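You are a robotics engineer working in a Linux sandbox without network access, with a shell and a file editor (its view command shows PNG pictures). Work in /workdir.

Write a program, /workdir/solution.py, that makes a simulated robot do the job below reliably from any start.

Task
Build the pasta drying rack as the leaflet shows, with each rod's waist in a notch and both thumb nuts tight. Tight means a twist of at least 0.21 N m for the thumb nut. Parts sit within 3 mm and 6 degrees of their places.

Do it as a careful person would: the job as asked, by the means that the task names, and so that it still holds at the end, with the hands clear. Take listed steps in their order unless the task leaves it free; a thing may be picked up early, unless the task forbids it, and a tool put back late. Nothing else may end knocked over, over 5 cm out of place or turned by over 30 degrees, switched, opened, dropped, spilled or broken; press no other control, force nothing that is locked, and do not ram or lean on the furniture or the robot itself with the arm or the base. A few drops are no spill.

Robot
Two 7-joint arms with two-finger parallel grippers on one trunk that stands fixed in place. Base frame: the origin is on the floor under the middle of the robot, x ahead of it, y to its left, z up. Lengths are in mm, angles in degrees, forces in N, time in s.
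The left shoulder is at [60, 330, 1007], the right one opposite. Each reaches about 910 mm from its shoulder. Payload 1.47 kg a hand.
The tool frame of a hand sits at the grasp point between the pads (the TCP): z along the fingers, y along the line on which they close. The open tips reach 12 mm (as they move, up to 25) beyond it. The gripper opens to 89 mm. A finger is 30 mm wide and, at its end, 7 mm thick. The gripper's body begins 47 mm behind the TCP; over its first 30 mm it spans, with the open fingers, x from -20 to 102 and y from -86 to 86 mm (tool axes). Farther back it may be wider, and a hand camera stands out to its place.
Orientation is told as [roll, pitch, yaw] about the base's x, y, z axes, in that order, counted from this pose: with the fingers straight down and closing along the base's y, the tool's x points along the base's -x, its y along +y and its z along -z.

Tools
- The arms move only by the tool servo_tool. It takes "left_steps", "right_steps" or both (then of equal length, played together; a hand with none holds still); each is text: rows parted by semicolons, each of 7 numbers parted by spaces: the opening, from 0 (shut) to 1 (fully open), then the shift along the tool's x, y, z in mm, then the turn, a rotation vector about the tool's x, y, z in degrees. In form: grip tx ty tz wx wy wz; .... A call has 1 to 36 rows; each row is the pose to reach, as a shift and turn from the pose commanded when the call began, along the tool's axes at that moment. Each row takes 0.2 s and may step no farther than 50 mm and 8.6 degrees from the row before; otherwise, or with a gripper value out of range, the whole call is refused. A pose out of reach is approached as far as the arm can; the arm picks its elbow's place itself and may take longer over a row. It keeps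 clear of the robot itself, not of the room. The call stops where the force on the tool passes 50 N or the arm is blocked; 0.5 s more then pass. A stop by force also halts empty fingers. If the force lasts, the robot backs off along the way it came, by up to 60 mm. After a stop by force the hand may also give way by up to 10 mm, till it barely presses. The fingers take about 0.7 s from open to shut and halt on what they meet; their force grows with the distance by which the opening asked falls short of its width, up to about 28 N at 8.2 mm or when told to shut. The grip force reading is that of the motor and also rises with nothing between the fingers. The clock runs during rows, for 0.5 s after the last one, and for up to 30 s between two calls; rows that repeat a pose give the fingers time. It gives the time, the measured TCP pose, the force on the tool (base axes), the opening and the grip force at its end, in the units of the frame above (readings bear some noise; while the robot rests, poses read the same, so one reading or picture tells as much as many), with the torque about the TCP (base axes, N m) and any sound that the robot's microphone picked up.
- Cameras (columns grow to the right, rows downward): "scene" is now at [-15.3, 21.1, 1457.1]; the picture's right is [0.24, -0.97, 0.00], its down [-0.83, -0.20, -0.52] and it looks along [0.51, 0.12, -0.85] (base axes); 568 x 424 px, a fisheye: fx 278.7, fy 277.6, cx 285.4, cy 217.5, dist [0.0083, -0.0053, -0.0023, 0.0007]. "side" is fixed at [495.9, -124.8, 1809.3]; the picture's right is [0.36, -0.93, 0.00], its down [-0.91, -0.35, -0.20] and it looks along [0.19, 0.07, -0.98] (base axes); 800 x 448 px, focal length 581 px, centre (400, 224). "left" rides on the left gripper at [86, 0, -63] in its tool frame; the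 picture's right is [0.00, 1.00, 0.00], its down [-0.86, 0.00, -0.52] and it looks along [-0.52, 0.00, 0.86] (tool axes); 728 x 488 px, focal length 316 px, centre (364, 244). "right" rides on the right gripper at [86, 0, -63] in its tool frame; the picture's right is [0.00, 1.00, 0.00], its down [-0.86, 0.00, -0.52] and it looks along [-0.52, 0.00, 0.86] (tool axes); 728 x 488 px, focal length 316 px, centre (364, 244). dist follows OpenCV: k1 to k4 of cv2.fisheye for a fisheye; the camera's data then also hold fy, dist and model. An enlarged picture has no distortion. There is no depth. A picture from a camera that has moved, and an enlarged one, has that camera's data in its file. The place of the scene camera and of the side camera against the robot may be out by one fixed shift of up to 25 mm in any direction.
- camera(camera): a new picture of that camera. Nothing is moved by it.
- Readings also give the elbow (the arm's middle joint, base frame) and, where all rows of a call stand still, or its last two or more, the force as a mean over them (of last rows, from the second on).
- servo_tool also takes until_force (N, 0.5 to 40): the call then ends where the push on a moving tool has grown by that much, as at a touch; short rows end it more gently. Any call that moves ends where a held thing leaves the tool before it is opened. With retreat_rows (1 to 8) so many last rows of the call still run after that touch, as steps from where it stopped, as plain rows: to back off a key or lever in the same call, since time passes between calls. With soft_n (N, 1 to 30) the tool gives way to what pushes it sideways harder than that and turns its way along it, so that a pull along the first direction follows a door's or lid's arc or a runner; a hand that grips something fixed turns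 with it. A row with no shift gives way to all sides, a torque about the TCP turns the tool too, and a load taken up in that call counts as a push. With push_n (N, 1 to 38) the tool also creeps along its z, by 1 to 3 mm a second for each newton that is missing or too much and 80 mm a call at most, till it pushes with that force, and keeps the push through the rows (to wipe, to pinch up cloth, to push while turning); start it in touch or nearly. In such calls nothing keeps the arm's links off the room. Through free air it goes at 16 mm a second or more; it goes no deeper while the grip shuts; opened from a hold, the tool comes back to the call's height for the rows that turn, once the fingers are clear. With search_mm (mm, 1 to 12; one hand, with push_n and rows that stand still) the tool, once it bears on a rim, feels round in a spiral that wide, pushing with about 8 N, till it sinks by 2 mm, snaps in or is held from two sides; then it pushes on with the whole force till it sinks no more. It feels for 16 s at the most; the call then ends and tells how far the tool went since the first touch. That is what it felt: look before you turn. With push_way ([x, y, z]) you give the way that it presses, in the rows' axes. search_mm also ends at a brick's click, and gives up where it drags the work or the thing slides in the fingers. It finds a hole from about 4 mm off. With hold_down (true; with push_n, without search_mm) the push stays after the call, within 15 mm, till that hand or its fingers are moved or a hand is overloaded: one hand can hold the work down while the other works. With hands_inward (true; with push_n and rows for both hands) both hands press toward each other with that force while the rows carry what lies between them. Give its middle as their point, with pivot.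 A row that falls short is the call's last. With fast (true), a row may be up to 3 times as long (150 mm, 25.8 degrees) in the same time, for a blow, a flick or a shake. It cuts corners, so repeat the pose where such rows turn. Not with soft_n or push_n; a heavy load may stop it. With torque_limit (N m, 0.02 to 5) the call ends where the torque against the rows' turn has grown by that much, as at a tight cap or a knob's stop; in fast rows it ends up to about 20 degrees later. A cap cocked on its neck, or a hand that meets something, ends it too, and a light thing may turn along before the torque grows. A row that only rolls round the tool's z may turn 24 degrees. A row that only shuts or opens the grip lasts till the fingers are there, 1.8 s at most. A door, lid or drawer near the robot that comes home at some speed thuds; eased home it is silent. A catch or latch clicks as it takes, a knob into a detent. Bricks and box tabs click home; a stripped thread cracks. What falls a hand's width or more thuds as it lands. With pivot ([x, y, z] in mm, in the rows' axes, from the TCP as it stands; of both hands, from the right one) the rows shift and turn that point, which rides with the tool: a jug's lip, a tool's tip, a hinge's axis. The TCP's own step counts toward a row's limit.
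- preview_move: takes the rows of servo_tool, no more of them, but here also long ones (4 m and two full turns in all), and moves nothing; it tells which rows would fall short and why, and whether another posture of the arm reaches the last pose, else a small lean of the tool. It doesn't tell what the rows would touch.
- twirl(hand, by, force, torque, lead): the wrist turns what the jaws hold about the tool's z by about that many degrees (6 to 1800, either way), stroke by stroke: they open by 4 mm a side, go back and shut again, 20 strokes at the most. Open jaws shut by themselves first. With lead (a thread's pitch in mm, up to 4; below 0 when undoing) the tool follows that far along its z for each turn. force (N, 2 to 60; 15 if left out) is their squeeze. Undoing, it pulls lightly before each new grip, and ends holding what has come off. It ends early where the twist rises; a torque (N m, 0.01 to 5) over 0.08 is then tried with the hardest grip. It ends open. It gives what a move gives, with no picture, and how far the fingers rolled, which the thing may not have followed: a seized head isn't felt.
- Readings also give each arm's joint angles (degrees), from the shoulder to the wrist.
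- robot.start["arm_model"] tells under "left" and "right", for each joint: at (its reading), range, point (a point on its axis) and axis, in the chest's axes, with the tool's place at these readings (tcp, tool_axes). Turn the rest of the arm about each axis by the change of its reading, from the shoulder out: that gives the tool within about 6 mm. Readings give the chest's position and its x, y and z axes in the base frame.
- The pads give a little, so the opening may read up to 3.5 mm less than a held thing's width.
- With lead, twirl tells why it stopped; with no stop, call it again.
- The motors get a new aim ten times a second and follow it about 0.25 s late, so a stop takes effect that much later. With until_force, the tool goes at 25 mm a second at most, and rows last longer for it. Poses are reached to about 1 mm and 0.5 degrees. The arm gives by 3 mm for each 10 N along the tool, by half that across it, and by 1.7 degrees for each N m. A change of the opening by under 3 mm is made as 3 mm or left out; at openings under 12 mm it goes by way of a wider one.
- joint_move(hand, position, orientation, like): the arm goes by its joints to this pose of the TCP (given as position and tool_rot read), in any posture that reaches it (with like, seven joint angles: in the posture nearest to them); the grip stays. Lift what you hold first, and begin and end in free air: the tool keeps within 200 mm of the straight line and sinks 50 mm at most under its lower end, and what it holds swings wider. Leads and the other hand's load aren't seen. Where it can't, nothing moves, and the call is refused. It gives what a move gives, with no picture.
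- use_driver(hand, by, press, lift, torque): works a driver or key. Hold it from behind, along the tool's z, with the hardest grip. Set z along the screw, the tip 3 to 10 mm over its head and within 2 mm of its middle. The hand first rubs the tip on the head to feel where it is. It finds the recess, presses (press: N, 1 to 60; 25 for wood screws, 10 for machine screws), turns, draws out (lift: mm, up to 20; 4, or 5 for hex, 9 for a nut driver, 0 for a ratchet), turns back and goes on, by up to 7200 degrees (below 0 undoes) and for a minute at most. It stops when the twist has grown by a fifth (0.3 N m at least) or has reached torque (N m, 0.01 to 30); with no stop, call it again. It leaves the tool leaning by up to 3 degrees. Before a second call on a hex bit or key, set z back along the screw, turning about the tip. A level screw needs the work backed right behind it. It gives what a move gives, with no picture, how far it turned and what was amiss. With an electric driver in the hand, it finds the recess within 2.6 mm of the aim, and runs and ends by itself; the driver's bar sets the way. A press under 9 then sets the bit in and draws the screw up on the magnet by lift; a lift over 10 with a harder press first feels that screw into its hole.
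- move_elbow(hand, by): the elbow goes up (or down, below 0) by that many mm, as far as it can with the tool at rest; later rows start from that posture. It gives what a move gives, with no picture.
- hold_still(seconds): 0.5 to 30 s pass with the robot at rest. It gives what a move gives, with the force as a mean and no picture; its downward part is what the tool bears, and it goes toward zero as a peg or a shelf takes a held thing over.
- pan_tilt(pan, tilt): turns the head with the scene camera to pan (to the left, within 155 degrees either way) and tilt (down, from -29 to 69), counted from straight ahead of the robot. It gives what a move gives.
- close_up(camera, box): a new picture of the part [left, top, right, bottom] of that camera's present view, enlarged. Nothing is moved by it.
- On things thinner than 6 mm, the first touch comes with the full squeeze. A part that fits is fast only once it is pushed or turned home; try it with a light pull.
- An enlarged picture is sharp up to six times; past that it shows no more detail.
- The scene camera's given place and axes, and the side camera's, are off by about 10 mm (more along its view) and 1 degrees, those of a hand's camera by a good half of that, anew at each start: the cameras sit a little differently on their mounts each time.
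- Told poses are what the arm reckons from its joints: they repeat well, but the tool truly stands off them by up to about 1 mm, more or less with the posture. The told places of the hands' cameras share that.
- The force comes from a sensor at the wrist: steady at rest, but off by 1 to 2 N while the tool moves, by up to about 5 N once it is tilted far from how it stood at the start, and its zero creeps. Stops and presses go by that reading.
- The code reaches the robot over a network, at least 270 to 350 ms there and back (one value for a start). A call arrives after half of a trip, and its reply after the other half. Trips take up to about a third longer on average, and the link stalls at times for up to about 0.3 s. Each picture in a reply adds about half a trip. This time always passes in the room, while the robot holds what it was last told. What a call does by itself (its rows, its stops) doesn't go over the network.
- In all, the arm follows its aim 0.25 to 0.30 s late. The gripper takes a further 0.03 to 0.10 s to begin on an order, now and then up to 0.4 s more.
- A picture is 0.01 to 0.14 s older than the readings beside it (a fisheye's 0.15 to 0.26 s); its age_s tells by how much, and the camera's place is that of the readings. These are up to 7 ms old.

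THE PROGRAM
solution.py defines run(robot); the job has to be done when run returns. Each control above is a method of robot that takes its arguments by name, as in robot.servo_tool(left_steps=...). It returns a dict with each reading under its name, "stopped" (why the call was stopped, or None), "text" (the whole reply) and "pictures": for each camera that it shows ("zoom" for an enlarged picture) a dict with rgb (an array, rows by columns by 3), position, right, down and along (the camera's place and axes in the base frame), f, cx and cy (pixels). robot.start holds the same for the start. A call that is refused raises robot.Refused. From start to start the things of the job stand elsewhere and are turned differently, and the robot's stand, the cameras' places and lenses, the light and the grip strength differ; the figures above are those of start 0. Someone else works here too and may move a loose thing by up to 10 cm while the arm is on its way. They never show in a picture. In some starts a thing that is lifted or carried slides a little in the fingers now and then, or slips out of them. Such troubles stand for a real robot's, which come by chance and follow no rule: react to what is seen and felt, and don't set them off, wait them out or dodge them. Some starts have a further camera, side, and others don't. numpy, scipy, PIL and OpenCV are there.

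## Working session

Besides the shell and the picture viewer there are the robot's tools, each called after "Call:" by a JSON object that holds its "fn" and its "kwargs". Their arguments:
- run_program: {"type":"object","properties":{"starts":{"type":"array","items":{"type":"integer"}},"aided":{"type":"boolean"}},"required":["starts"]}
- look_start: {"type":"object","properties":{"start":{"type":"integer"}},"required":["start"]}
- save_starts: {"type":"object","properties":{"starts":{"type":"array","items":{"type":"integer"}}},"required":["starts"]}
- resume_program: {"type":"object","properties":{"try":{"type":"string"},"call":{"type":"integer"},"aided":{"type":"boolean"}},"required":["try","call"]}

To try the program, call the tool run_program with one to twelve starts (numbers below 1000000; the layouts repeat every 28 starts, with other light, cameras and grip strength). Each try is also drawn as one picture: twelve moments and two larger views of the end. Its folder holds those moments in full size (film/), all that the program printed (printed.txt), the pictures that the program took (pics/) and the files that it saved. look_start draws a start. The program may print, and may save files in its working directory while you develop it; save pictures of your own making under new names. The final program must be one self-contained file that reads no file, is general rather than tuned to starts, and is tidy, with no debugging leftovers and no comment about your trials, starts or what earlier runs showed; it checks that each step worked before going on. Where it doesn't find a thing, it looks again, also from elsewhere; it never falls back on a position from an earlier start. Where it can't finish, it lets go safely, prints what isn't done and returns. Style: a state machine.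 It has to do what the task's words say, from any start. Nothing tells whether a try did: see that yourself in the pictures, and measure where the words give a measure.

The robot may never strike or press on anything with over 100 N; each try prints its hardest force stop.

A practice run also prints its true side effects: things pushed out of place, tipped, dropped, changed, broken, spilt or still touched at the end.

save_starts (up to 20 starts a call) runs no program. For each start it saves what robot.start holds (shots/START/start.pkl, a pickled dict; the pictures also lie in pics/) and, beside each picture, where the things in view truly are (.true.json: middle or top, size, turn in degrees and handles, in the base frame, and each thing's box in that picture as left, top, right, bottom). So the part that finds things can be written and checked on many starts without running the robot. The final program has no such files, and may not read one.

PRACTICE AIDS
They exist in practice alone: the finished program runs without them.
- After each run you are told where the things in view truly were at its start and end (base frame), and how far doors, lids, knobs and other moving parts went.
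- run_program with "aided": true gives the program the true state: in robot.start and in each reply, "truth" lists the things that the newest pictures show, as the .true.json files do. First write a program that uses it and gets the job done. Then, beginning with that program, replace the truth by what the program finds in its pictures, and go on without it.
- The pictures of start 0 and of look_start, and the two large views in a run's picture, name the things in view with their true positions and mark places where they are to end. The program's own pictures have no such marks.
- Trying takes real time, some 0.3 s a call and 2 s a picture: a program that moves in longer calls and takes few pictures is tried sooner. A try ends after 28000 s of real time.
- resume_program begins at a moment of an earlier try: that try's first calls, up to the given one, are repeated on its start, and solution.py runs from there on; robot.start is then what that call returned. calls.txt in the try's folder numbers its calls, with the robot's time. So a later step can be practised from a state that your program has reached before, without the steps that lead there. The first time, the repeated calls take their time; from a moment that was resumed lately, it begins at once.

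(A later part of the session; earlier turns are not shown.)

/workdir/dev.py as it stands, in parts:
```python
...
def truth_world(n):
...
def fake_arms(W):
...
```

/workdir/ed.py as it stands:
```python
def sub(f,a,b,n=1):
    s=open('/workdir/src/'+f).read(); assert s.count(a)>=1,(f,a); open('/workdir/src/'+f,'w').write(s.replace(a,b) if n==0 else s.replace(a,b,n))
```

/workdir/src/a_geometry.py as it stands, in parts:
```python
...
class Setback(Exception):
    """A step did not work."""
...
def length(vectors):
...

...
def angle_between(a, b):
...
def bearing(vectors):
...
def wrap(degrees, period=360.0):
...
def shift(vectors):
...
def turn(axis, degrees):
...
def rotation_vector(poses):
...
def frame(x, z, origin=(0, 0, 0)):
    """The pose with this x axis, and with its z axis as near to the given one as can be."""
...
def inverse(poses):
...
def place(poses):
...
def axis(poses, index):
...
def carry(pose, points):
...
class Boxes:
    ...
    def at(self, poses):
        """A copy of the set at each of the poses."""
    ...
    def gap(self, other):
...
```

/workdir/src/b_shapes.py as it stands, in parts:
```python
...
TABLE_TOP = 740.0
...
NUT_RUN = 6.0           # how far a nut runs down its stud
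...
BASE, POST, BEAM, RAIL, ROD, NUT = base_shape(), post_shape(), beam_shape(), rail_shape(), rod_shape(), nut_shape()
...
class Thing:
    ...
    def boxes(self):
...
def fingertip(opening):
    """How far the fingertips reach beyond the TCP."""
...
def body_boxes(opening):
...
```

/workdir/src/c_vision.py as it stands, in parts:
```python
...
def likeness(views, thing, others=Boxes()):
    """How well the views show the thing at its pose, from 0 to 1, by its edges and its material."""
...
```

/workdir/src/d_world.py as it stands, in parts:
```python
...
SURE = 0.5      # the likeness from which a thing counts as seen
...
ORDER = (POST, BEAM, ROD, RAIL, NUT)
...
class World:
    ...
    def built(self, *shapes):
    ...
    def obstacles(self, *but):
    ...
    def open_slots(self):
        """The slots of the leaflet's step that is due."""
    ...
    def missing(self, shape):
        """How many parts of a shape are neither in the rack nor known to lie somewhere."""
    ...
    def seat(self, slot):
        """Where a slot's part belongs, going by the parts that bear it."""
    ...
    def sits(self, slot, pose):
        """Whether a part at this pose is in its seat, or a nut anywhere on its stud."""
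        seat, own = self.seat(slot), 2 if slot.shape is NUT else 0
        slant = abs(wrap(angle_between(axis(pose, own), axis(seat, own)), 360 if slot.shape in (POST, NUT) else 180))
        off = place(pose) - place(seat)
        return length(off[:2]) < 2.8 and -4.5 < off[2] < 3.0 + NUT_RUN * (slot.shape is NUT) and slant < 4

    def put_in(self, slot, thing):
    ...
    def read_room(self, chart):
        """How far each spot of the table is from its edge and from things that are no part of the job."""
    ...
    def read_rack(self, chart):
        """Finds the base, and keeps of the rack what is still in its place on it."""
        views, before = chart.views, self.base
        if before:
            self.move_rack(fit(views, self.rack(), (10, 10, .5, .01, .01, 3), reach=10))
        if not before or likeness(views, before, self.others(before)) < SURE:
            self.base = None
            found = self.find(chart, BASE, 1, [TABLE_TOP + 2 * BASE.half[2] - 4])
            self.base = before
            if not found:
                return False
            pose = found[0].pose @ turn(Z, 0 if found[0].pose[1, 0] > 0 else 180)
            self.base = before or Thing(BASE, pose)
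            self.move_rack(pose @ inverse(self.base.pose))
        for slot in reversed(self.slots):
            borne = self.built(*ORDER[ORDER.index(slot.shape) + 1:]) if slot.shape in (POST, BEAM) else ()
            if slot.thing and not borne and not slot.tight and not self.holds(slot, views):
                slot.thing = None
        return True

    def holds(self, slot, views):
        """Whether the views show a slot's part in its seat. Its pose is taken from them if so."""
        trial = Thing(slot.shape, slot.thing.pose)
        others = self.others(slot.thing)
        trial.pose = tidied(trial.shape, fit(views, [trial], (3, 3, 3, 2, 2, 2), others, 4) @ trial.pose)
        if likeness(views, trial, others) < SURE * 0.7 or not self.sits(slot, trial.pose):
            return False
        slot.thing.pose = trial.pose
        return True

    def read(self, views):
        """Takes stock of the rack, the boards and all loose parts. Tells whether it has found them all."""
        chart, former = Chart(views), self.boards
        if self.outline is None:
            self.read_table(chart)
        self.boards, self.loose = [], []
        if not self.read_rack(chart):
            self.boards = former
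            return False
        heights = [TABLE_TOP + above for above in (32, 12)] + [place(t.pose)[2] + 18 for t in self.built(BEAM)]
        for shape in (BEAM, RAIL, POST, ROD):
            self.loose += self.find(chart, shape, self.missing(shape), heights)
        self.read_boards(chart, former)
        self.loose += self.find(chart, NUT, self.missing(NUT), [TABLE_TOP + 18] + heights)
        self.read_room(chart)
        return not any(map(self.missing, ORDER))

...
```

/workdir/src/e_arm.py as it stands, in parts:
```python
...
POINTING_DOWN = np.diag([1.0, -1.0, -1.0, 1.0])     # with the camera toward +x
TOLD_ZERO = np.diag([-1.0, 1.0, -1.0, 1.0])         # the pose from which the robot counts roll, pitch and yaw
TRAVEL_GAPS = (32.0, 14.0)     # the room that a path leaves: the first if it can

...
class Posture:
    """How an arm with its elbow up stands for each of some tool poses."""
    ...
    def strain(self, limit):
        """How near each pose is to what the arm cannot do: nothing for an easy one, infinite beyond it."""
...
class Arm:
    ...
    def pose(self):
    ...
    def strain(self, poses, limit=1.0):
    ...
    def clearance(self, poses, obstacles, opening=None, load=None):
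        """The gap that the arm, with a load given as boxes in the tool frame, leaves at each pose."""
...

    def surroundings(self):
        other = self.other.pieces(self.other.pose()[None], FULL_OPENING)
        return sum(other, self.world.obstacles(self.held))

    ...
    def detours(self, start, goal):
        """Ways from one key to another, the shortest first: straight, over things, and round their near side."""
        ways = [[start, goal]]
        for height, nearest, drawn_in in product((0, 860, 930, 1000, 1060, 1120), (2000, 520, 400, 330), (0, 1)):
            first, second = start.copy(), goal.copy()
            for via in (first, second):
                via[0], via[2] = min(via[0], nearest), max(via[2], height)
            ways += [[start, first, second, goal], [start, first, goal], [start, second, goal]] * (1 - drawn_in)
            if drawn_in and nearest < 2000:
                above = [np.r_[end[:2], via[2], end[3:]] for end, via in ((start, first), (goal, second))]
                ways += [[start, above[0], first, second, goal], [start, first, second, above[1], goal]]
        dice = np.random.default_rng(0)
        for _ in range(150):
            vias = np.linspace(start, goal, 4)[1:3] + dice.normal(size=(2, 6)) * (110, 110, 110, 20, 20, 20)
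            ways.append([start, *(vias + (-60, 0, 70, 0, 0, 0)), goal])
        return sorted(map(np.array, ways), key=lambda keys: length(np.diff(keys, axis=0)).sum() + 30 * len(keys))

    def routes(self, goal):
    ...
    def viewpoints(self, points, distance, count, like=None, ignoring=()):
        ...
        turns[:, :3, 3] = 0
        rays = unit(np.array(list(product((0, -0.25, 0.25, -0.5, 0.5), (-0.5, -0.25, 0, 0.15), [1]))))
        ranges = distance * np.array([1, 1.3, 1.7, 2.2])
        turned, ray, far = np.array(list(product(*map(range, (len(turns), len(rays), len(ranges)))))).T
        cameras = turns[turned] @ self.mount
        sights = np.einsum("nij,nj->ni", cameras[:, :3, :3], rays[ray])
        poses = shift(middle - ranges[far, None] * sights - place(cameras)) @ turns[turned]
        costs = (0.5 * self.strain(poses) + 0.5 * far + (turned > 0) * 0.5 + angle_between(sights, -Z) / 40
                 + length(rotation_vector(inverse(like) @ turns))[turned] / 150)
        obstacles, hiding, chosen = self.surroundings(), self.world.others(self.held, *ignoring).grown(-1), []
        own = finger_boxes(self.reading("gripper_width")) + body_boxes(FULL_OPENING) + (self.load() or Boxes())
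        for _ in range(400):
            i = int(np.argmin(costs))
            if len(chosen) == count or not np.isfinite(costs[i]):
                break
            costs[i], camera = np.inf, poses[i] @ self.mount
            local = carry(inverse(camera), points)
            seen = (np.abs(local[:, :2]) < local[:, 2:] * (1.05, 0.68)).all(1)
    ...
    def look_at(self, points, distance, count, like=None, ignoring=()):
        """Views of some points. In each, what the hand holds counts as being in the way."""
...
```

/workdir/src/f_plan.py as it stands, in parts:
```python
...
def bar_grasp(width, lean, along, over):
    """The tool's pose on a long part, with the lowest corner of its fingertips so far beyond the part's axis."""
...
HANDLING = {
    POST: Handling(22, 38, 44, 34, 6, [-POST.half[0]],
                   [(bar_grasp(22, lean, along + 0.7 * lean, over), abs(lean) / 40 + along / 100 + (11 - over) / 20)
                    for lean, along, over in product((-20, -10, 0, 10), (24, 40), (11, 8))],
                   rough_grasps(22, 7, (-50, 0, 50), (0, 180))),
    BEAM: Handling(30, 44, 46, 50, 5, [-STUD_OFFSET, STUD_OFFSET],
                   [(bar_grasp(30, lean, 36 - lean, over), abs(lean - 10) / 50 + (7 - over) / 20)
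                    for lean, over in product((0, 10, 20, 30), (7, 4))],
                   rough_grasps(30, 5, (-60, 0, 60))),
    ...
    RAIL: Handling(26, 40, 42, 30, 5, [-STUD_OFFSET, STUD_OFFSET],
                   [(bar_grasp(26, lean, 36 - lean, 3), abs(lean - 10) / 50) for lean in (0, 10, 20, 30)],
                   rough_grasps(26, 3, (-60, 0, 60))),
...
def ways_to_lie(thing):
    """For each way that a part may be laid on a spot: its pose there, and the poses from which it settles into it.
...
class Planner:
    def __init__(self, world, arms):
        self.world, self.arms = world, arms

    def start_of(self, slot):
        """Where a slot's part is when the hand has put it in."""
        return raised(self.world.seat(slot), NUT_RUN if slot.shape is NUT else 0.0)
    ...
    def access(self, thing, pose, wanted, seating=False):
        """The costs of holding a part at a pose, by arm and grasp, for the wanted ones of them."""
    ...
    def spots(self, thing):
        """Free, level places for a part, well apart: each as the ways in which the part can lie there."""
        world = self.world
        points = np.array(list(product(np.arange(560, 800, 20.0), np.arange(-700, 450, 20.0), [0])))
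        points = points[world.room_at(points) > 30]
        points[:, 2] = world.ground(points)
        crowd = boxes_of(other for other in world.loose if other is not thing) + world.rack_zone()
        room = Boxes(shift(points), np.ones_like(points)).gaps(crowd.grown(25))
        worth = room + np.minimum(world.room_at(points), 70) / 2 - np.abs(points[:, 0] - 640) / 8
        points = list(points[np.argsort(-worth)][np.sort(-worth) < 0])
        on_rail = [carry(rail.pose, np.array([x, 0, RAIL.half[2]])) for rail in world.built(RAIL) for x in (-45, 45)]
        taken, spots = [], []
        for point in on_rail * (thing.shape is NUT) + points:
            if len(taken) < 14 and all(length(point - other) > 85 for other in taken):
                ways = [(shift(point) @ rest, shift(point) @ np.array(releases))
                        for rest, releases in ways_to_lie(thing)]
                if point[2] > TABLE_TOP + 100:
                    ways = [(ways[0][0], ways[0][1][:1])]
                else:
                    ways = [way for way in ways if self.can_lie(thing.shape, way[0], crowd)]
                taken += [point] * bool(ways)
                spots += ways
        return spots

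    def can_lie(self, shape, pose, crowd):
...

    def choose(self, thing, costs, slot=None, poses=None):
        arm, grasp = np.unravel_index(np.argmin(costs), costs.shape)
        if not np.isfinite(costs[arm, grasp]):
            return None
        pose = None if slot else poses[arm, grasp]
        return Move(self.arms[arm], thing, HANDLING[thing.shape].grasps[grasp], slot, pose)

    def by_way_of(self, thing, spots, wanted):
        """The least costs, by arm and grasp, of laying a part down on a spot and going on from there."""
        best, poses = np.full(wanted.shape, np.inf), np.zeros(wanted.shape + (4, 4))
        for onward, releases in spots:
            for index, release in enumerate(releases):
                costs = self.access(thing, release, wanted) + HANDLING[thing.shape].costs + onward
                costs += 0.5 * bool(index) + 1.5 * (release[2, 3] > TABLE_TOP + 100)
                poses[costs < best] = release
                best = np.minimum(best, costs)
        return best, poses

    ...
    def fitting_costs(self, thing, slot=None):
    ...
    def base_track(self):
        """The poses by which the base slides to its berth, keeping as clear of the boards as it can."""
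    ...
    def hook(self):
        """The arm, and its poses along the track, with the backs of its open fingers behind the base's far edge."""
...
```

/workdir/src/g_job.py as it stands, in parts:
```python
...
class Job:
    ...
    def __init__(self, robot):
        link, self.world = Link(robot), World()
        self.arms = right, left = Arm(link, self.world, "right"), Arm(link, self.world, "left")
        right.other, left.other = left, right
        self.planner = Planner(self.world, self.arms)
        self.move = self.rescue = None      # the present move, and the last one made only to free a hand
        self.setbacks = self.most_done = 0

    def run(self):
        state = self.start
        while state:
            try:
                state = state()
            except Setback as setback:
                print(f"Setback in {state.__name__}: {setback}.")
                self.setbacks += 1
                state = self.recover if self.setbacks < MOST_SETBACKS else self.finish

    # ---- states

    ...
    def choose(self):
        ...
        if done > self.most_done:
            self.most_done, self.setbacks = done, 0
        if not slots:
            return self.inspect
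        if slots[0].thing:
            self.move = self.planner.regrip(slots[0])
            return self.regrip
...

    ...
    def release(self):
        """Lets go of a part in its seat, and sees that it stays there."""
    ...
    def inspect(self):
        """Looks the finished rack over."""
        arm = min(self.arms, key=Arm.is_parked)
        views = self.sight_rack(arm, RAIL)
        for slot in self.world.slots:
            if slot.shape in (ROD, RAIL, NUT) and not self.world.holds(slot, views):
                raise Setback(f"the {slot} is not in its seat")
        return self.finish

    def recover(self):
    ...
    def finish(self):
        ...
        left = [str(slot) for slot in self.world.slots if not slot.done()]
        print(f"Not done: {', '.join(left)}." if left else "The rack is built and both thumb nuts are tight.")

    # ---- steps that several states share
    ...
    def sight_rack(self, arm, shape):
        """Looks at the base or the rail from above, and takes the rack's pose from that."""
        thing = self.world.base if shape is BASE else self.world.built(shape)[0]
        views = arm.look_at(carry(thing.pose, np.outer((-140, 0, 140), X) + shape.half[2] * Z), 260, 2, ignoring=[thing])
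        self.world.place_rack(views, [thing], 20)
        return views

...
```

View /workdir/runs/018_start2/film.png

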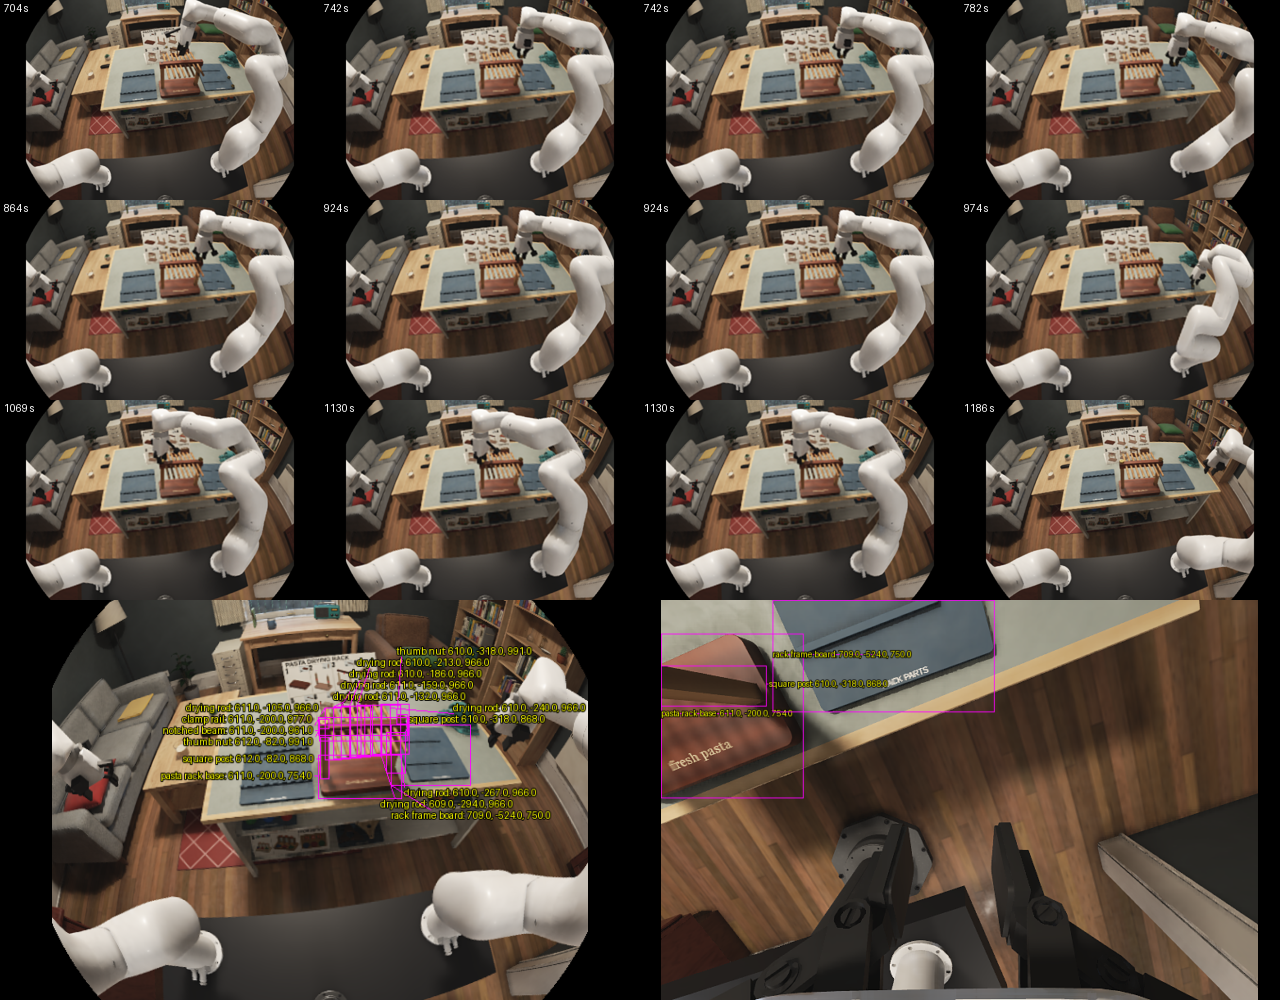

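```bash
cd /workdir && python3 - <<'EOF'
from ed import sub
sub('d_world.py','''        seat, own = self.seat(slot), 2 if slot.shape is NUT else 0
        slant = abs(wrap(angle_between(axis(pose, own), axis(seat, own)), 360 if slot.shape in (POST, NUT) else 180))
        off = place(pose) - place(seat)
        return length(off[:2]) < 2.8 and -4.5 < off[2] < 3.0 + NUT_RUN * (slot.shape is NUT) and slant < 4
''','''        seat = self.seat(slot)
        off = place(pose) - place(seat)
        if slot.shape is NUT:
            return length(off[:2]) < 2.8 and -4.5 < off[2] < 3 + NUT_RUN
        slant = abs(wrap(angle_between(axis(pose, 0), axis(seat, 0)), 180))
        return length(off[:2]) < 2.8 and -4.5 < off[2] < 3 and slant < 4
''')
sub('d_world.py','''            borne = self.built(*ORDER[ORDER.index(slot.shape) + 1:]) if slot.shape in (POST, BEAM) else ()
            if slot.thing and not borne and not slot.tight and not self.holds(slot, views):
                slot.thing = None
        return True

    def holds(self, slot, views):
''','''            pinned = slot.tight or any(ORDER.index(thing.shape) > ORDER.index(slot.shape) for thing in self.built())
            if slot.thing and not pinned and not self.holds(slot, views):
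                slot.thing = None
        return True

    def read_seats(self, views):
        """A part that is due and lies nowhere else may have dropped into its seat."""
        for slot in self.open_slots():
            if not slot.thing and self.missing(slot.shape):
                slot.thing = Thing(slot.shape, self.seat(slot))
                if not self.holds(slot, views, SURE * 1.3):
                    slot.thing = None

    def holds(self, slot, views, sure=SURE * 0.7):
''')
sub('d_world.py','''        if likeness(views, trial, others) < SURE * 0.7 or not self.sits(slot, trial.pose):''','''        if likeness(views, trial, others) < sure or not self.sits(slot, trial.pose):''')
sub('d_world.py','''        self.read_room(chart)
''','''        self.read_seats(views)
        self.read_room(chart)
''')
sub('g_job.py','''        self.setbacks = self.most_done = 0
''','''        self.setbacks = self.most_done = 0
        self.inspected = False              # whether the rack has been looked over since it was last worked on
''')
sub('g_job.py','''        if not slots:
            return self.inspect
''','''        if not self.inspected and (not slots or slots[0].shape is RAIL):
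            return self.inspect
        if not slots:
            return self.finish
        self.inspected = False
''')
sub('g_job.py','''        """Looks the finished rack over."""
        arm = min(self.arms, key=Arm.is_parked)
        views = self.sight_rack(arm, RAIL)
        for slot in self.world.slots:
            if slot.shape in (ROD, RAIL, NUT) and not self.world.holds(slot, views):
                raise Setback(f"the {slot} is not in its seat")
        return self.finish
''','''        """Looks the top of the rack over: before the rail covers the rods, and at the end."""
        world = self.world
        views = self.sight_rack(min(self.arms, key=Arm.is_parked), RAIL if world.built(RAIL) else BEAM)
        for slot in world.slots:
            if slot.thing and slot.shape in (ROD, RAIL, NUT) and not world.holds(slot, views):
                raise Setback(f"the {slot} does not show in its seat")
        self.inspected = True
        return self.choose
''')
sub('g_job.py','''        print(f"Not done: {', '.join(left)}." if left else "The rack is built and both thumb nuts are tight.")
''','''        if left or not self.inspected:
            print(f"Not done: {', '.join(left) or 'the last check of the rack'}.")
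        else:
            print("The rack is built and both thumb nuts are tight.")
''')
sub('g_job.py','''        """Looks at the base or the rail from above, and takes the rack's pose from that."""
        thing = self.world.base if shape is BASE else self.world.built(shape)[0]
        views = arm.look_at(carry(thing.pose, np.outer((-140, 0, 140), X) + shape.half[2] * Z), 260, 2, ignoring=[thing])
''','''        """Looks at the base, the beam or the rail from above, and takes the rack's pose from that."""
        thing = self.world.base if shape is BASE else self.world.built(shape)[0]
        points = carry(thing.pose, np.outer((-135, 0, 135), X) + (shape.half[2] + 2) * Z)
        views = arm.look_at(points, 260, 2, ignoring=[thing])
''')
sub('e_arm.py','''                 + length(rotation_vector(inverse(like) @ turns))[turned] / 150)
''','''                 + length(rotation_vector(inverse(like) @ turns))[turned] / 150 + self.overhang(poses) / 25)
''')
sub('e_arm.py','''    def surroundings(self):''','''    def overhang(self, poses):
        """How far the load is, at each pose, from being safely over the table."""
        return np.maximum(SAFE_FROM - place(poses @ self.hold)[:, 0], 0) if self.held else np.zeros(len(poses))

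    def surroundings(self):''')
sub('e_arm.py','''TRAVEL_GAPS = ''','''SAFE_FROM = 570.0              # how far ahead a load is well over the table
TRAVEL_GAPS = ''')
sub('e_arm.py','''        return sorted(map(np.array, ways), key=lambda keys: length(np.diff(keys, axis=0)).sum() + 30 * len(keys))
''','''        return sorted(map(np.array, ways), key=self.toil)

    def toil(self, keys):
        overhang = np.maximum(SAFE_FROM - keys[:, 0], 0).sum() if self.held else 0
        return length(np.diff(keys, axis=0)).sum() + 30 * len(keys) + 2 * overhang
''')
EOF
cat t12.py | head -60
```

```text
import warnings;warnings.simplefilter('ignore')
from dev import *
for n in map(int,sys.argv[1:]):
    W=truth_world(n);L,A=fake_arms(W);P=Planner(W,A);out=[];t0=time.time()
    for it in range(30):
        sl=W.open_slots()
        if not sl:break
        t1=time.time();m=P.clear(W.rack_zone())
        if not m and W.base.pose[0,3]>BERTH+BERTH_SLACK:
            tr=P.base_track();h=P.hook()
            ('pull(dy%.0f dyaw%.0f gap%.0f strain%s)'%(tr[-1][1,3]-tr[0][1,3],bearing(axis(tr[-1],0))-bearing(axis(tr[0],0)),BASE.boxes.at(tr).gap(boxes_of(W.boards)),(h[0].side,h[0].strain(h[1][[0,-1]]).round(1),angle_between(axis(h[1][[0,-1]],2),-Z).round())));W.base.pose=tr[-1];continue
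        m=m or P.fill(sl)
        if not m: out.append('STUCK '+str(sl[0]));break
        gi=[i for i,g in enumerate(m.handling.grasps) if g is m.grasp or np.allclose(g,m.grasp)][0]
        c0,t_pick=P.holds_at(m.arm,m.thing,m.thing.pose,m.grasp[None]);c0=c0[0];t_pick=t_pick[0];a=m.arm
        def route(a,goal,tag):
            t2=time.time();r=next(a.routes(goal),None)
            if r is None: out.append('!!NOROUTE '+tag+m.thing.shape.name)
            elif time.time()-t2>1.5 or len(r)>32: out.append('(%s %s %d rows %.0fs)'%(tag,m.thing.shape.name,len(r),time.time()-t2))
            L.put(a,goal)
        if not a.other.is_parked():route(a.other,a.other.homes()[0],'park')
        L.readings[a.side+'_gripper_width']=m.handling.opening
        route(a,backed(t_pick,HOVER),'to');L.put(a,raised(t_pick,30));a.held,a.hold=m.thing,inverse(m.grasp);L.readings[a.side+'_gripper_width']=m.handling.width
        tool=P.holds_at(a,m.thing,P.start_of(m.slot) if m.slot else m.pose,m.grasp[None],bool(m.slot))[1][0]
        route(a,raised(tool,m.handling.entry if m.slot else 30),'carry');a.held=None;L.readings[a.side+'_gripper_width']=m.handling.release
        if m.slot:
            c,tool=P.holds_at(m.arm,m.thing,P.start_of(m.slot),m.grasp[None],True)
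            m.thing.pose=W.seat(m.slot);m.slot.thing=m.thing;m.slot.tight=True;W.loose.remove(m.thing)
            if m.thing.shape in(POST,NUT):out.append('%s%s g%d %.1f/%.1f'%(m.arm.side[0].upper(),m.thing.shape.name[:2],gi,c0,c[0]))
        else:
            c,tool=P.holds_at(m.arm,m.thing,m.pose,m.grasp[None])
            out.append('[%s %s g%d %.1f/%.1f->%s up%.1f %.0fs]'%(m.arm.side[0].upper(),m.thing.shape.name,gi,c0,c[0],place(m.pose).round(),m.pose[2,2],time.time()-t1))
            p=m.pose
            if m.thing.shape is NUT and p[2,2]>.5:p=shift(place(p)-(0,0,2.5*(p[2,2]<.99)))
            if m.thing.shape is NUT and -.5<p[2,2]<-.1:p=shift((0,0,-.8))@p@turn(Y,-10)
            m.thing.pose=tidied(m.thing.shape,p)
        L.put(m.arm,backed(tool[0],NEAR if m.slot else HOVER))
    print(n,'%.0fs'%(time.time()-t0),' '.join(out),flush=True)
```

```bash
cd /workdir && (timeout 500 python3 t12.py 0 9 26 > t12a.out & timeout 500 python3 t12.py 8 10 18 > t12b.out; wait; cat t12a.out t12b.out)
```

```text
0 12s Rpo g8 0.0/1.4 Rpo g8 0.0/1.0 (to beam 36 rows 0s) [R nut g97 0.1/0.0->[ 640. -600.  750.] up1.0 1s] Rnu g0 0.0/0.0 !!NOROUTE carrynut [R nut g141 0.0/2.2->[640. 320. 764.] up0.9 2s] Lnu g0 0.0/0.0
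9 11s Rpo g8 0.0/1.4 Rpo g8 0.0/1.0 (to beam 36 rows 0s) Rnu g0 0.0/0.0 (carry nut 34 rows 1s) [R nut g125 0.5/0.4->[660. 200. 762.] up1.0 2s] Lnu g0 0.0/0.0
26 29s [R post g23 0.0/0.3->[ 740. -320.  751.] up1.0 2s] Rpo g9 0.1/1.1 Rpo g14 0.3/0.7 (to beam 33 rows 0s) (carry beam 27 rows 2s) (to nut 37 rows 0s) Rnu g0 0.1/0.0 [R nut g29 0.9/0.0->[ 640. -580.  767.] up-0.2 14s] (to nut 39 rows 0s) (carry nut 33 rows 1s) [R nut g133 0.1/0.2->[640.   0. 764.] up0.9 3s] Rnu g0 0.0/0.0
8 19s [R post g23 0.0/0.3->[ 740. -300.  751.] up1.0 3s] Rpo g9 0.2/1.1 [R post g23 0.0/0.3->[ 740. -300.  751.] up1.0 2s] Rpo g9 0.2/0.7 !!NOROUTE carrybeam [R beam g12 0.2/0.2->[ 740. -280.  750.] up1.0 3s] (to nut 35 rows 0s) (carry nut 37 rows 0s) [R nut g125 0.1/0.4->[ 700. -520.  762.] up1.0 1s] Rnu g0 0.0/0.0 [R nut g97 0.2/0.0->[ 620. -560.  762.] up1.0 4s] Rnu g0 0.0/0.0
10 12s Rpo g8 0.1/1.3 Rpo g8 0.0/1.0 (to beam 36 rows 0s) (to nut 33 rows 0s) [R nut g125 0.1/0.5->[ 640. -660.  750.] up1.0 2s] Rnu g0 0.0/0.0 (carry nut 35 rows 1s) [R nut g141 0.6/0.4->[640. 120. 764.] up0.9 2s] Lnu g0 0.0/0.2
18 14s Rpo g8 0.0/1.4 Rpo g8 0.0/1.0 (to beam 36 rows 0s) (carry rod 16 rows 2s) Rnu g0 0.0/0.0 (carry nut 36 rows 2s) [R nut g127 0.0/0.6->[660. 220. 762.] up1.0 4s] Lnu g0 0.0/0.0
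```

```bash
cd /workdir && sed -e "s/if r is None: out.append('!!NOROUTE '+tag+m.thing.shape.name)/if r is None: why(a,goal)/" -e "2a def why(a,goal):\n    here,ob=a.pose(),a.surroundings();print('NOROUTE',pp(here),'->',pp(goal),'ends',a.clearance([here,goal],ob,load=a.load()),a.key(here,a.joints()[6]).round(),a.key(goal).round())\n    for keys in a.detours(a.key(here,a.joints()[6]),a.key(goal))[:400:25]:\n        P=a.sweep(keys,20,4);po=Posture(a.shoulder,P);print('  ',keys[1:-1,:3].round().tolist(),'str %.0f %.0f bend %.0f tw %.0f'%(po.stretch.min(),po.stretch.max(),po.bend.min(),po.twist.max()),a.clearance(P,ob,load=a.load()).min().round())" t12.py > t12w.py; (python3 t12w.py 0 > t12a.out & python3 t12w.py 8 > t12b.out; wait; cat t12a.out t12b.out | cut -c1-260)
```

```text
NOROUTE [ 696.  -507.   804.8] x[ 0. -1.  0.] z[ 0.  0. -1.] -> [626.1 314.1 814.3] x[0.299 0.299 0.906] z[ 0.802  0.436 -0.408] ends [17.         17.93127123] [ 696. -507.  805.    0.   -0.  -90.] [626. 314. 814.  31. -58.  35.]
   [] str 449 627 bend 4 tw 167 -68.0
   [[696.0, -507.0, 860.0], [626.0, 314.0, 860.0]] str 449 627 bend 3 tw 167 -75.0
   [[648.0, -351.0, 1009.0], [750.0, 71.0, 854.0]] str 421 627 bend 20 tw 114 -63.0
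   [[583.0, -404.0, 836.0], [622.0, 168.0, 1074.0]] str 389 627 bend 11 tw 114 -29.0
   [[558.0, -436.0, 993.0], [610.0, 357.0, 862.0]] str 495 724 bend 21 tw 114 -33.0
   [[803.0, -217.0, 1013.0], [523.0, -23.0, 814.0]] str 455 627 bend 21 tw 114 -67.0
   [[485.0, -333.0, 927.0], [525.0, -139.0, 1093.0]] str 299 627 bend 21 tw 114 -24.0
   [[655.0, -196.0, 1063.0], [416.0, -35.0, 966.0]] str 302 627 bend 8 tw 167 -16.0
   [[580.0, -119.0, 859.0], [313.0, 6.0, 897.0]] str 270 627 bend 4 tw 131 -68.0
   [[696.0, -507.0, 805.0], [400.0, -507.0, 805.0], [400.0, 314.0, 814.0]] str 213 627 bend 1 tw 131 -48.0
   [[330.0, -507.0, 1060.0], [330.0, 314.0, 1060.0]] str 272 627 bend 21 tw 114 -22.0
0 18s Rpo g8 0.0/1.4 Rpo g8 0.0/1.0 (to beam 36 rows 0s) (carry rod 23 rows 2s) (to rod 13 rows 2s) [R nut g97 0.1/0.0->[ 640. -600.  750.] up1.0 2s] Rnu g0 0.0/0.0 [R nut g141 0.0/2.2->[640. 320. 764.] up0.9 3s] Lnu g0 0.0/0.0
NOROUTE [ 730.  -453.   819.7] x[ 0.999 -0.035  0.   ] z[ 0.  0. -1.] -> [ 740.  -280.   799.7] x[-0. -1.  0.] z[ 0.  0. -1.] ends [17.44620094 17.36928479] [ 730. -453.  820.    0.   -0.   -2.] [ 740. -280.  800.    0.   -0.  -90.]
   [] str 602 608 bend 62 tw 13 -4.0
   [[693.0, -480.0, 808.0], [719.0, -210.0, 839.0]] str 510 734 bend 30 tw 33 -25.0
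   [[767.0, -378.0, 781.0], [732.0, -252.0, 984.0]] str 607 736 bend 62 tw 44 -30.0
   [[520.0, -453.0, 930.0]] str 435 608 bend 54 tw 13 -31.0
   [[546.0, -545.0, 858.0], [700.0, -252.0, 729.0]] str 532 608 bend 54 tw 33 -54.0
   [[520.0, -453.0, 820.0], [520.0, -280.0, 800.0]] str 387 608 bend 36 tw 13 -30.0
   [[611.0, -412.0, 692.0], [525.0, -409.0, 981.0]] str 438 608 bend 54 tw 20 -134.0
   [[748.0, -376.0, 827.0], [470.0, -412.0, 1023.0]] str 481 608 bend 21 tw 18 -27.0
   [[393.0, -433.0, 967.0], [714.0, -367.0, 749.0]] str 204 608 bend 17 tw 30 -60.0
   [[730.0, -453.0, 820.0], [400.0, -453.0, 820.0], [400.0, -280.0, 800.0]] str 268 608 bend 30 tw 13 -30.0
   [[730.0, -453.0, 930.0], [330.0, -453.0, 930.0], [330.0, -280.0, 930.0]] str 258 629 bend 47 tw 13 -30.0
8 31s [R post g23 0.0/0.3->[ 740. -300.  751.] up1.0 4s] Rpo g9 0.2/1.1 [R post g23 0.0/0.3->[ 740. -300.  751.] up1.0 4s] Rpo g9 0.2/0.7 [R beam g12 0.2/0.2->[ 740. -280.  750.] up1.0 5s] (to nut 35 rows 0s) (carry nut 37 rows 0s) [R nut g125 0.1/0.4->[ 700. 
```

```bash
cd /workdir && python3 - <<'EOF'
from ed import sub
sub('f_plan.py','''                   [(bar_grasp(30, lean, 36 - lean, over), abs(lean - 10) / 50 + (7 - over) / 20)
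                    for lean, over in product((0, 10, 20, 30), (7, 4))],''','''                   [(bar_grasp(30, lean, along - lean, over), abs(lean - 10) / 50 + (7 - over) / 20 + 1 - along / 36)
                    for lean, along, over in product((0, 10, 20, 30), (36, 18, 0), (7, 4))],''')
sub('f_plan.py','''                   [(bar_grasp(26, lean, 36 - lean, 3), abs(lean - 10) / 50) for lean in (0, 10, 20, 30)],''','''                   [(bar_grasp(26, lean, along - lean, 3), abs(lean - 10) / 50 + 1 - along / 36)
                    for lean, along in product((0, 10, 20, 30), (36, 18, 0))],''')
sub('f_plan.py','''        on_rail = [carry(rail.pose, np.array([x, 0, RAIL.half[2]])) for rail in world.built(RAIL) for x in (-45, 45)]
        taken, spots = [], []
        for point in on_rail * (thing.shape is NUT) + points:
            if len(taken) < 14 and all(length(point - other) > 85 for other in taken):
                ways = [(shift(point) @ rest, shift(point) @ np.array(releases))
                        for rest, releases in ways_to_lie(thing)]
                if point[2] > TABLE_TOP + 100:
                    ways = [(ways[0][0], ways[0][1][:1])]
                else:
                    ways = [way for way in ways if self.can_lie(thing.shape, way[0], crowd)]
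                taken += [point] * bool(ways)
                spots += ways
        return spots
''','''        taken, spots = [], []
        for point in points:
            if len(taken) < 12 and all(length(point - other) > 85 for other in taken):
                ways = [(shift(point) @ rest, shift(point) @ np.array(releases))
                        for rest, releases in ways_to_lie(thing) if self.can_lie(thing.shape, shift(point) @ rest, crowd)]
                taken += [point] * bool(ways)
                spots += ways
        for rail, x in product(world.built(RAIL), (-70, -35, 35, 70)):      # here either hand reaches a nut
            rest = shift(carry(rail.pose, x * X) + (RAIL.half[2] + 10) * Z)
            spots.append((rest, rest[None]))
        return spots
''')
sub('f_plan.py','''0.5 * bool(index) + 1.5 * (release[2, 3] > TABLE_TOP + 100)''','''0.5 * bool(index) + 0.3 * (release[2, 3] > TABLE_TOP + 100)''')
# penalties after setbacks
sub('f_plan.py','''        self.world, self.arms = world, arms

''','''        self.world, self.arms = world, arms
        self.failed = []    # the moves that went wrong since the rack last grew

''')
sub('f_plan.py','''    def choose(self, thing, costs, slot=None, poses=None):
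        arm, grasp''','''    def choose(self, thing, costs, slot=None, poses=None):
        """The cheapest move by arm and grasp, of which those that have just failed come dearer."""
        for move in self.failed:
            if move.thing.shape is thing.shape:
                same = np.abs(move.handling.grasps - move.grasp).sum((1, 2)) < 1e-6
                costs = costs + 0.4 * np.outer([arm is move.arm for arm in self.arms], same)
        arm, grasp''')
sub('g_job.py','''                self.setbacks += 1
''','''                self.setbacks += 1
                if state in (self.pick, self.insert, self.release, self.set_down):
                    self.planner.failed.append(self.move)
''')
sub('g_job.py','''            self.most_done, self.setbacks = done, 0
''','''            self.most_done, self.setbacks, self.planner.failed = done, 0, []
''')
EOF
(timeout 550 python3 t12.py 0 9 26 19 > t12a.out & timeout 550 python3 t12.py 8 10 18 24 27 > t12b.out; wait; cat t12a.out t12b.out)
```

```text
0 18s Rpo g8 0.0/1.4 Rpo g8 0.0/1.0 (to beam 36 rows 0s) (carry rod 23 rows 2s) [R nut g97 0.1/0.0->[ 640. -600.  750.] up1.0 2s] Rnu g0 0.0/0.0 !!NOROUTE carrynut [R nut g141 0.0/2.2->[640. 320. 764.] up0.9 3s] Lnu g0 0.0/0.0
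9 11s Rpo g8 0.0/1.4 Rpo g8 0.0/1.0 (to beam 36 rows 0s) Rnu g0 0.0/0.0 [R nut g97 0.0/0.0->[596.  15. 993.] up1.0 1s] Lnu g0 0.4/0.0
26 31s [R post g23 0.0/0.3->[ 740. -320.  751.] up1.0 4s] Rpo g9 0.1/1.1 Rpo g14 0.3/0.7 (to beam 33 rows 0s) (carry beam 27 rows 2s) (to nut 37 rows 0s) Rnu g0 0.1/0.0 (carry nut 38 rows 1s) [R nut g29 0.9/0.2->[640. 100. 767.] up-0.2 14s] (carry nut 34 rows 0s) [L nut g121 0.0/0.0->[ 597. -208.  993.] up1.0 2s] Rnu g0 0.0/0.0
19 9s [R nut g0 0.0/0.0->[ 640. -620.  750.] up1.0 2s] Rpo g8 0.0/1.4 Rpo g8 0.0/1.0 (to beam 37 rows 0s) Rnu g0 0.0/0.0 [R nut g97 0.0/0.0->[596.  20. 993.] up1.0 1s] Lnu g0 0.3/0.0
8 24s [R post g23 0.0/0.3->[ 740. -300.  751.] up1.0 4s] Rpo g9 0.2/1.1 [R post g23 0.0/0.3->[ 740. -300.  751.] up1.0 3s] Rpo g9 0.2/0.7 (to beam 37 rows 0s) (to nut 35 rows 0s) [R nut g125 0.1/0.2->[ 596. -180.  993.] up1.0 2s] Rnu g0 0.0/0.0 [R nut g97 0.2/0.0->[ 620. -560.  762.] up1.0 5s] Rnu g0 0.0/0.0
10 13s Rpo g8 0.1/1.3 Rpo g8 0.0/1.0 (to beam 36 rows 0s) (to nut 33 rows 0s) [R nut g125 0.1/0.2->[ 596. -167.  993.] up1.0 2s] Rnu g0 0.0/0.0 (carry nut 35 rows 1s) [R nut g141 0.6/0.4->[640. 120. 764.] up0.9 2s] Lnu g0 0.0/0.2
18 9s Rpo g8 0.0/1.4 Rpo g8 0.0/1.0 (to beam 36 rows 0s) Rnu g0 0.0/0.0 [R nut g97 0.1/0.0->[596.  20. 993.] up1.0 1s] Lnu g0 0.3/0.0Traceback (most recent call last):
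  File "/workdir/t12.py", line 10, in <module>
    tr=P.base_track();h=P.hook()
                        ~~~~~~^^
  File "/workdir/src/f_plan.py", line 292, in hook
    raise Setback("no hand reaches behind the base")
dev.Setback: no hand reaches behind the base
```

```bash
cd /workdir && grep -E "^(24|27|0) " t12.out | cut -c1-200; cat > t25.py <<'EOF'
import warnings;warnings.simplefilter('ignore')
from dev import *
for n in range(28):
    W=truth_world(n);L,A=fake_arms(W);P=Planner(W,A)
    tr=P.base_track()
    try: a,tools=P.hook();h='%s strain %s lean %s'%(a.side,a.strain(tools[[0,-1]]).round(2),angle_between(axis(tools[[0,-1]],2),-Z).round())
    except Setback: h='NONE'
    s='%d base %s %.0f -> %s %s'%(n,place(W.base.pose)[:2],bearing(axis(W.base.pose,0)),place(tr[-1])[:2].round(),h)
    W.base.pose=tr[-1]
    for sl in W.slots[:12]:
        t=next(t for t in W.loose if t.shape is sl.shape);t.pose=W.seat(sl);W.put_in(sl,t)
    nut=W.loose[0];rail=W.built(RAIL)[0]
    cs=[P.fitting_costs(nut,sl)[:,0].round(1) for sl in W.slots[12:]]
    on=[]
    if not np.isfinite(cs[1][0]) or cs[1][0]>.5:
      for x in (-35,0,35,55,70,85):
        rest=shift(carry(rail.pose,x*X)+16*Z);c=P.access(nut,rest,np.ones((2,len(HANDLING[NUT].grasps)),bool))
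        on.append((x,c[0].min().round(1),c[1,0].round(1)))
    print(s,cs,*[tuple(map(float,o)) for o in on])
EOF
python3 t25.py | sed 's/array//g'
```

```text
0 13s Rpo g8 0.0/1.4 Rpo g8 0.0/1.0 (to beam 36 rows 1s) (carry rod 23 rows 2s) [R nut g97 0.1/0.0->[ 640. -600.  750.] up1.0 1s] Rnu g0 0.0/0.0 !!NOROUTE carrynut [R nut g141 0.0/2.2->[640. 320. 764.
0 base [762. -49.] 89 -> [596. -49.] right strain [1.11 0.49] lean [46. 38.] [([ 0., inf]), ([inf,  0.])] (-35.0, 0.0, inf) (0.0, 0.0, inf) (35.0, 0.0, inf) (55.0, 0.0, 0.5) (70.0, 0.0, 0.3) (85.0, 0.0, 0.2)
1 base [740. -95.] 95 -> [596. -95.] right strain [0.48 0.43] lean [34. 26.] [([ 0., inf]), ([0.7, 0.1])] (-35.0, 0.0, inf) (0.0, 0.0, inf) (35.0, 0.0, inf) (55.0, 0.0, inf) (70.0, 0.0, inf) (85.0, 0.0, inf)
2 base [ 733. -201.] 89 -> [ 596. -201.] right strain [0.11 0.02] lean [26. 14.] [([ 0., inf]), ([ 0., inf])]
3 base [ 754. -142.] 94 -> [ 596. -142.] right strain [0.49 0.33] lean [34. 22.] [([ 0., inf]), ([0.1, 0.7])]
4 base [ 768. -174.] 86 -> [ 596. -174.] right strain [0.56 0.44] lean [34. 22.] [([ 0., inf]), ([ 0., inf])]
5 base [ 745. -147.] 91 -> [ 596. -147.] right strain [0.35 0.36] lean [30. 22.] [([ 0., inf]), ([0.1, 0.8])]
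6 base [ 735. -200.] 90 -> [ 596. -200.] right strain [0.14 0.02] lean [26. 14.] [([ 0., inf]), ([ 0., inf])]
7 base [ 764. -195.] 90 -> [ 596. -195.] right strain [0.53 0.51] lean [30. 22.] [([ 0., inf]), ([ 0., inf])]
8 base [ 734. -250.] 94 -> [ 596. -250.] right strain [0.08 0.05] lean [26. 14.] [([ 0., inf]), ([ 0., inf])]
9 base [746. -55.] 86 -> [596. -55.] right strain [0.69 0.58] lean [42. 38.] [([ 0., inf]), ([inf,  0.])] (-35.0, 0.0, inf) (0.0, 0.0, inf) (35.0, 0.0, inf) (55.0, 0.0, inf) (70.0, 0.0, 0.4) (85.0, 0.0, 0.2)
10 base [751. -97.] 92 -> [596. -97.] right strain [0.66 0.64] lean [34. 30.] [([ 0., inf]), ([0.7, 0.2])] (-35.0, 0.0, inf) (0.0, 0.0, inf) (35.0, 0.0, inf) (55.0, 0.0, inf) (70.0, 0.0, inf) (85.0, 0.0, inf)
11 base [ 740. -200.] 90 -> [ 596. -200.] right strain [0.21 0.2 ] lean [26. 18.] [([ 0., inf]), ([ 0., inf])]
12 base [ 747. -149.] 89 -> [ 596. -149.] right strain [0.38 0.34] lean [30. 22.] [([ 0., inf]), ([0.1, 0.9])]
13 base [ 734. -193.] 87 -> [ 596. -193.] right strain [0.14 0.02] lean [26. 14.] [([ 0., inf]), ([ 0., inf])]
14 base [ 746. -201.] 94 -> [ 596. -201.] right strain [0.24 0.2 ] lean [30. 18.] [([ 0., inf]), ([ 0., inf])]
15 base [ 749. -138.] 88 -> [ 596. -138.] right strain [0.39 0.32] lean [34. 22.] [([ 0., inf]), ([0.2, 0.7])]
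16 base [ 731. -156.] 77 -> [ 596. -156.] right strain [0.1 0.1] lean [30. 18.] [([ 0., inf]), ([0.2, inf])]
17 base [ 761. -151.] 93 -> [ 596. -151.] right strain [0.56 0.38] lean [34. 22.] [([ 0., inf]), ([0.1, 0.9])]
18 base [740. -50.] 90 -> [596. -50.] right strain [0.69 0.55] lean [38. 38.] [([ 0., inf]), ([inf,  0.])] (-35.0, 0.0, inf) (0.0, 0.0, inf) (35.0, 0.0, inf) (55.0, 0.0, 0.5) (70.0, 0.0, 0.3) (85.0, 0.0, 0.2)
19 base [734. -50.] 96 -> [596. -50.] right strain [0.65 0.55] lean [38. 38.] [([ 0., inf]), ([inf,  0.])] (-35.0, 0.0, inf) (0.0, 0.0, inf) (35.0, 0.0, inf) (55.0, 0.0, 0.5) (70.0, 0.0, 0.3) (85.0, 0.0, 0.2)
20 base [ 752. -152.] 90 -> [ 596. -152.] right strain [0.41 0.37] lean [34. 22.] [([ 0., inf]), ([0.1, 0.9])]
21 base [766. -92.] 86 -> [596. -92.] right strain [0.86 0.87] lean [42. 38.] [([ 0., inf]), ([0.8, 0.1])] (-35.0, 0.0, inf) (0.0, 0.0, inf) (35.0, 0.0, inf) (55.0, 0.0, inf) (70.0, 0.0, inf) (85.0, 0.0, inf)
22 base [ 755. -101.] 90 -> [ 596. -101.] right strain [0.66 0.66] lean [38. 30.] [([ 0., inf]), ([0.6, 0.2])] (-35.0, 0.0, inf) (0.0, 0.0, inf) (35.0, 0.0, inf) (55.0, 0.0, inf) (70.0, 0.0, inf) (85.0, 0.0, inf)
23 base [ 747. -205.] 93 -> [ 596. -205.] right strain [0.24 0.21] lean [30. 18.] [([ 0., inf]), ([ 0., inf])]
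24 base [778. -52.] 86 -> [596. -52.] NONE [([ 0., inf]), ([inf,  0.])] (-35.0, 0.0, inf) (0.0, 0.0, inf) (35.0, 0.0, inf) (55.0, 0.0, 0.5) (70.0, 0.0, 0.4) (85.0, 0.0, 0.2)
25 base [ 732. -149.] 93 -> [ 596. -149.] right strain [0.2  0.12] lean [30. 18.] [([ 0., inf]), ([0.1, 0.8])]
26 base [ 745. -243.] 89 -> [ 596. -243.] right strain [0.18 0.05] lean [26. 14.] [([ 0., inf]), ([ 0., inf])]
27 base [774. -60.] 91 -> [596. -60.] NONE [([ 0., inf]), ([inf,  0.])] (-35.0, 0.0, inf) (0.0, 0.0, inf) (35.0, 0.0, inf) (55.0, 0.0, inf) (70.0, 0.0, 0.4) (85.0, 0.0, 0.3)
```

```bash
cd /workdir && cat > t26.py <<'EOF'
import warnings;warnings.simplefilter('ignore')
from dev import *
for n in (24,27,0):
    W=truth_world(n);L,A=fake_arms(W);P=Planner(W,A);a=A[0]
    for off,depth,skew in ((0,23,0),(-30,23,0),(-30,18,0),(-30,20,8),(-30,20,-8)):
        edge=W.base.pose@frame(-Y,Z,(off,-75,14));s=''
        for lean in (38,42,46,50,54):
            t=edge@turn(X,skew)@turn(Y,-lean)@POINTING_DOWN@shift(16*X+(depth/np.cos(np.radians(lean))-fingertip(88.7))*Z)
            po=Posture(a.shoulder,t[None]);b=(body_boxes(88.7)).at(t).gap(W.base.boxes())
            s+=' | %d st%.0f bd%.0f tw%.0f cl%.0f b%.0f'%(lean,po.stretch[0],po.bend[0],po.twist[0],a.clearance(t,W.obstacles(W.base),88.7)[0],b)
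        print(n,off,depth,skew,s)
EOF
python3 t26.py
```

```text
24 0 23 0  | 38 st664 bd37 tw28 cl-1 b21 | 42 st658 bd34 tw33 cl4 b17 | 46 st654 bd30 tw39 cl5 b11 | 50 st652 bd27 tw46 cl5 b4 | 54 st651 bd24 tw54 cl5 b-3
24 -30 23 0  | 38 st652 bd36 tw27 cl1 b21 | 42 st647 bd29 tw34 cl5 b17 | 46 st643 bd23 tw45 cl5 b11 | 50 st641 bd20 tw59 cl5 b4 | 54 st639 bd18 tw76 cl5 b-3
24 -30 18 0  | 38 st648 bd34 tw28 cl5 b26 | 42 st642 bd26 tw37 cl10 b22 | 46 st638 bd22 tw48 cl10 b16 | 50 st635 bd19 tw64 cl10 b9 | 54 st632 bd18 tw82 cl10 b2
24 -30 20 8  | 38 st642 bd25 tw21 cl1 b12 | 42 st638 bd18 tw30 cl1 b9 | 46 st634 bd14 tw45 cl1 b6 | 50 st631 bd12 tw73 cl1 b3 | 54 st630 bd13 tw99 cl1 b-2
24 -30 20 -8  | 38 st658 bd42 tw34 cl1 b12 | 42 st651 bd38 tw39 cl1 b9 | 46 st646 bd31 tw49 cl1 b6 | 50 st643 bd27 tw60 cl1 b3 | 54 st640 bd24 tw72 cl1 b-2
27 0 23 0  | 38 st657 bd35 tw24 cl4 b21 | 42 st651 bd31 tw28 cl5 b17 | 46 st648 bd24 tw37 cl5 b11 | 50 st645 bd19 tw50 cl5 b4 | 54 st644 bd16 tw68 cl5 b-3
27 -30 23 0  | 38 st648 bd31 tw24 cl3 b21 | 42 st642 bd23 tw32 cl5 b17 | 46 st639 bd18 tw43 cl5 b11 | 50 st636 bd14 tw62 cl5 b4 | 54 st634 bd13 tw89 cl5 b-3
27 -30 18 0  | 38 st644 bd28 tw25 cl7 b26 | 42 st638 bd21 tw34 cl10 b22 | 46 st633 bd16 tw47 cl10 b16 | 50 st629 bd13 tw70 cl10 b9 | 54 st626 bd14 tw99 cl10 b2
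27 -30 20 8  | 38 st640 bd22 tw16 cl1 b12 | 42 st634 bd15 tw22 cl1 b9 | 46 st631 bd9 tw39 cl1 b6 | 50 st628 bd8 tw82 cl1 b3 | 54 st628 bd10 tw114 cl1 b-2
27 -30 20 -8  | 38 st652 bd39 tw31 cl1 b12 | 42 st645 bd30 tw39 cl1 b9 | 46 st641 bd24 tw50 cl1 b6 | 50 st637 bd20 tw63 cl1 b3 | 54 st635 bd18 tw81 cl1 b-2
0 0 23 0  | 38 st650 bd36 tw27 cl5 b21 | 42 st645 bd27 tw35 cl5 b17 | 46 st642 bd22 tw46 cl5 b11 | 50 st639 bd19 tw60 cl5 b4 | 54 st637 bd18 tw78 cl5 b-3
0 -30 23 0  | 38 st640 bd27 tw30 cl5 b21 | 42 st635 bd22 tw39 cl5 b17 | 46 st631 bd17 tw52 cl5 b11 | 50 st628 bd15 tw73 cl5 b4 | 54 st626 bd16 tw95 cl5 b-3
0 -30 18 0  | 38 st636 bd26 tw31 cl10 b26 | 42 st630 bd21 tw41 cl10 b22 | 46 st626 bd17 tw56 cl10 b16 | 50 st622 bd15 tw78 cl10 b9 | 54 st619 bd16 tw100 cl10 b2
0 -30 20 8  | 38 st631 bd19 tw21 cl1 b12 | 42 st626 bd13 tw32 cl1 b9 | 46 st621 bd9 tw59 cl1 b6 | 50 st619 bd10 tw96 cl1 b3 | 54 st618 bd13 tw119 cl1 b-2
0 -30 20 -8  | 38 st645 bd36 tw36 cl1 b12 | 42 st639 bd29 tw45 cl1 b9 | 46 st634 bd25 tw56 cl1 b6 | 50 st631 bd22 tw69 cl1 b3 | 54 st629 bd21 tw83 cl1 b-2
```

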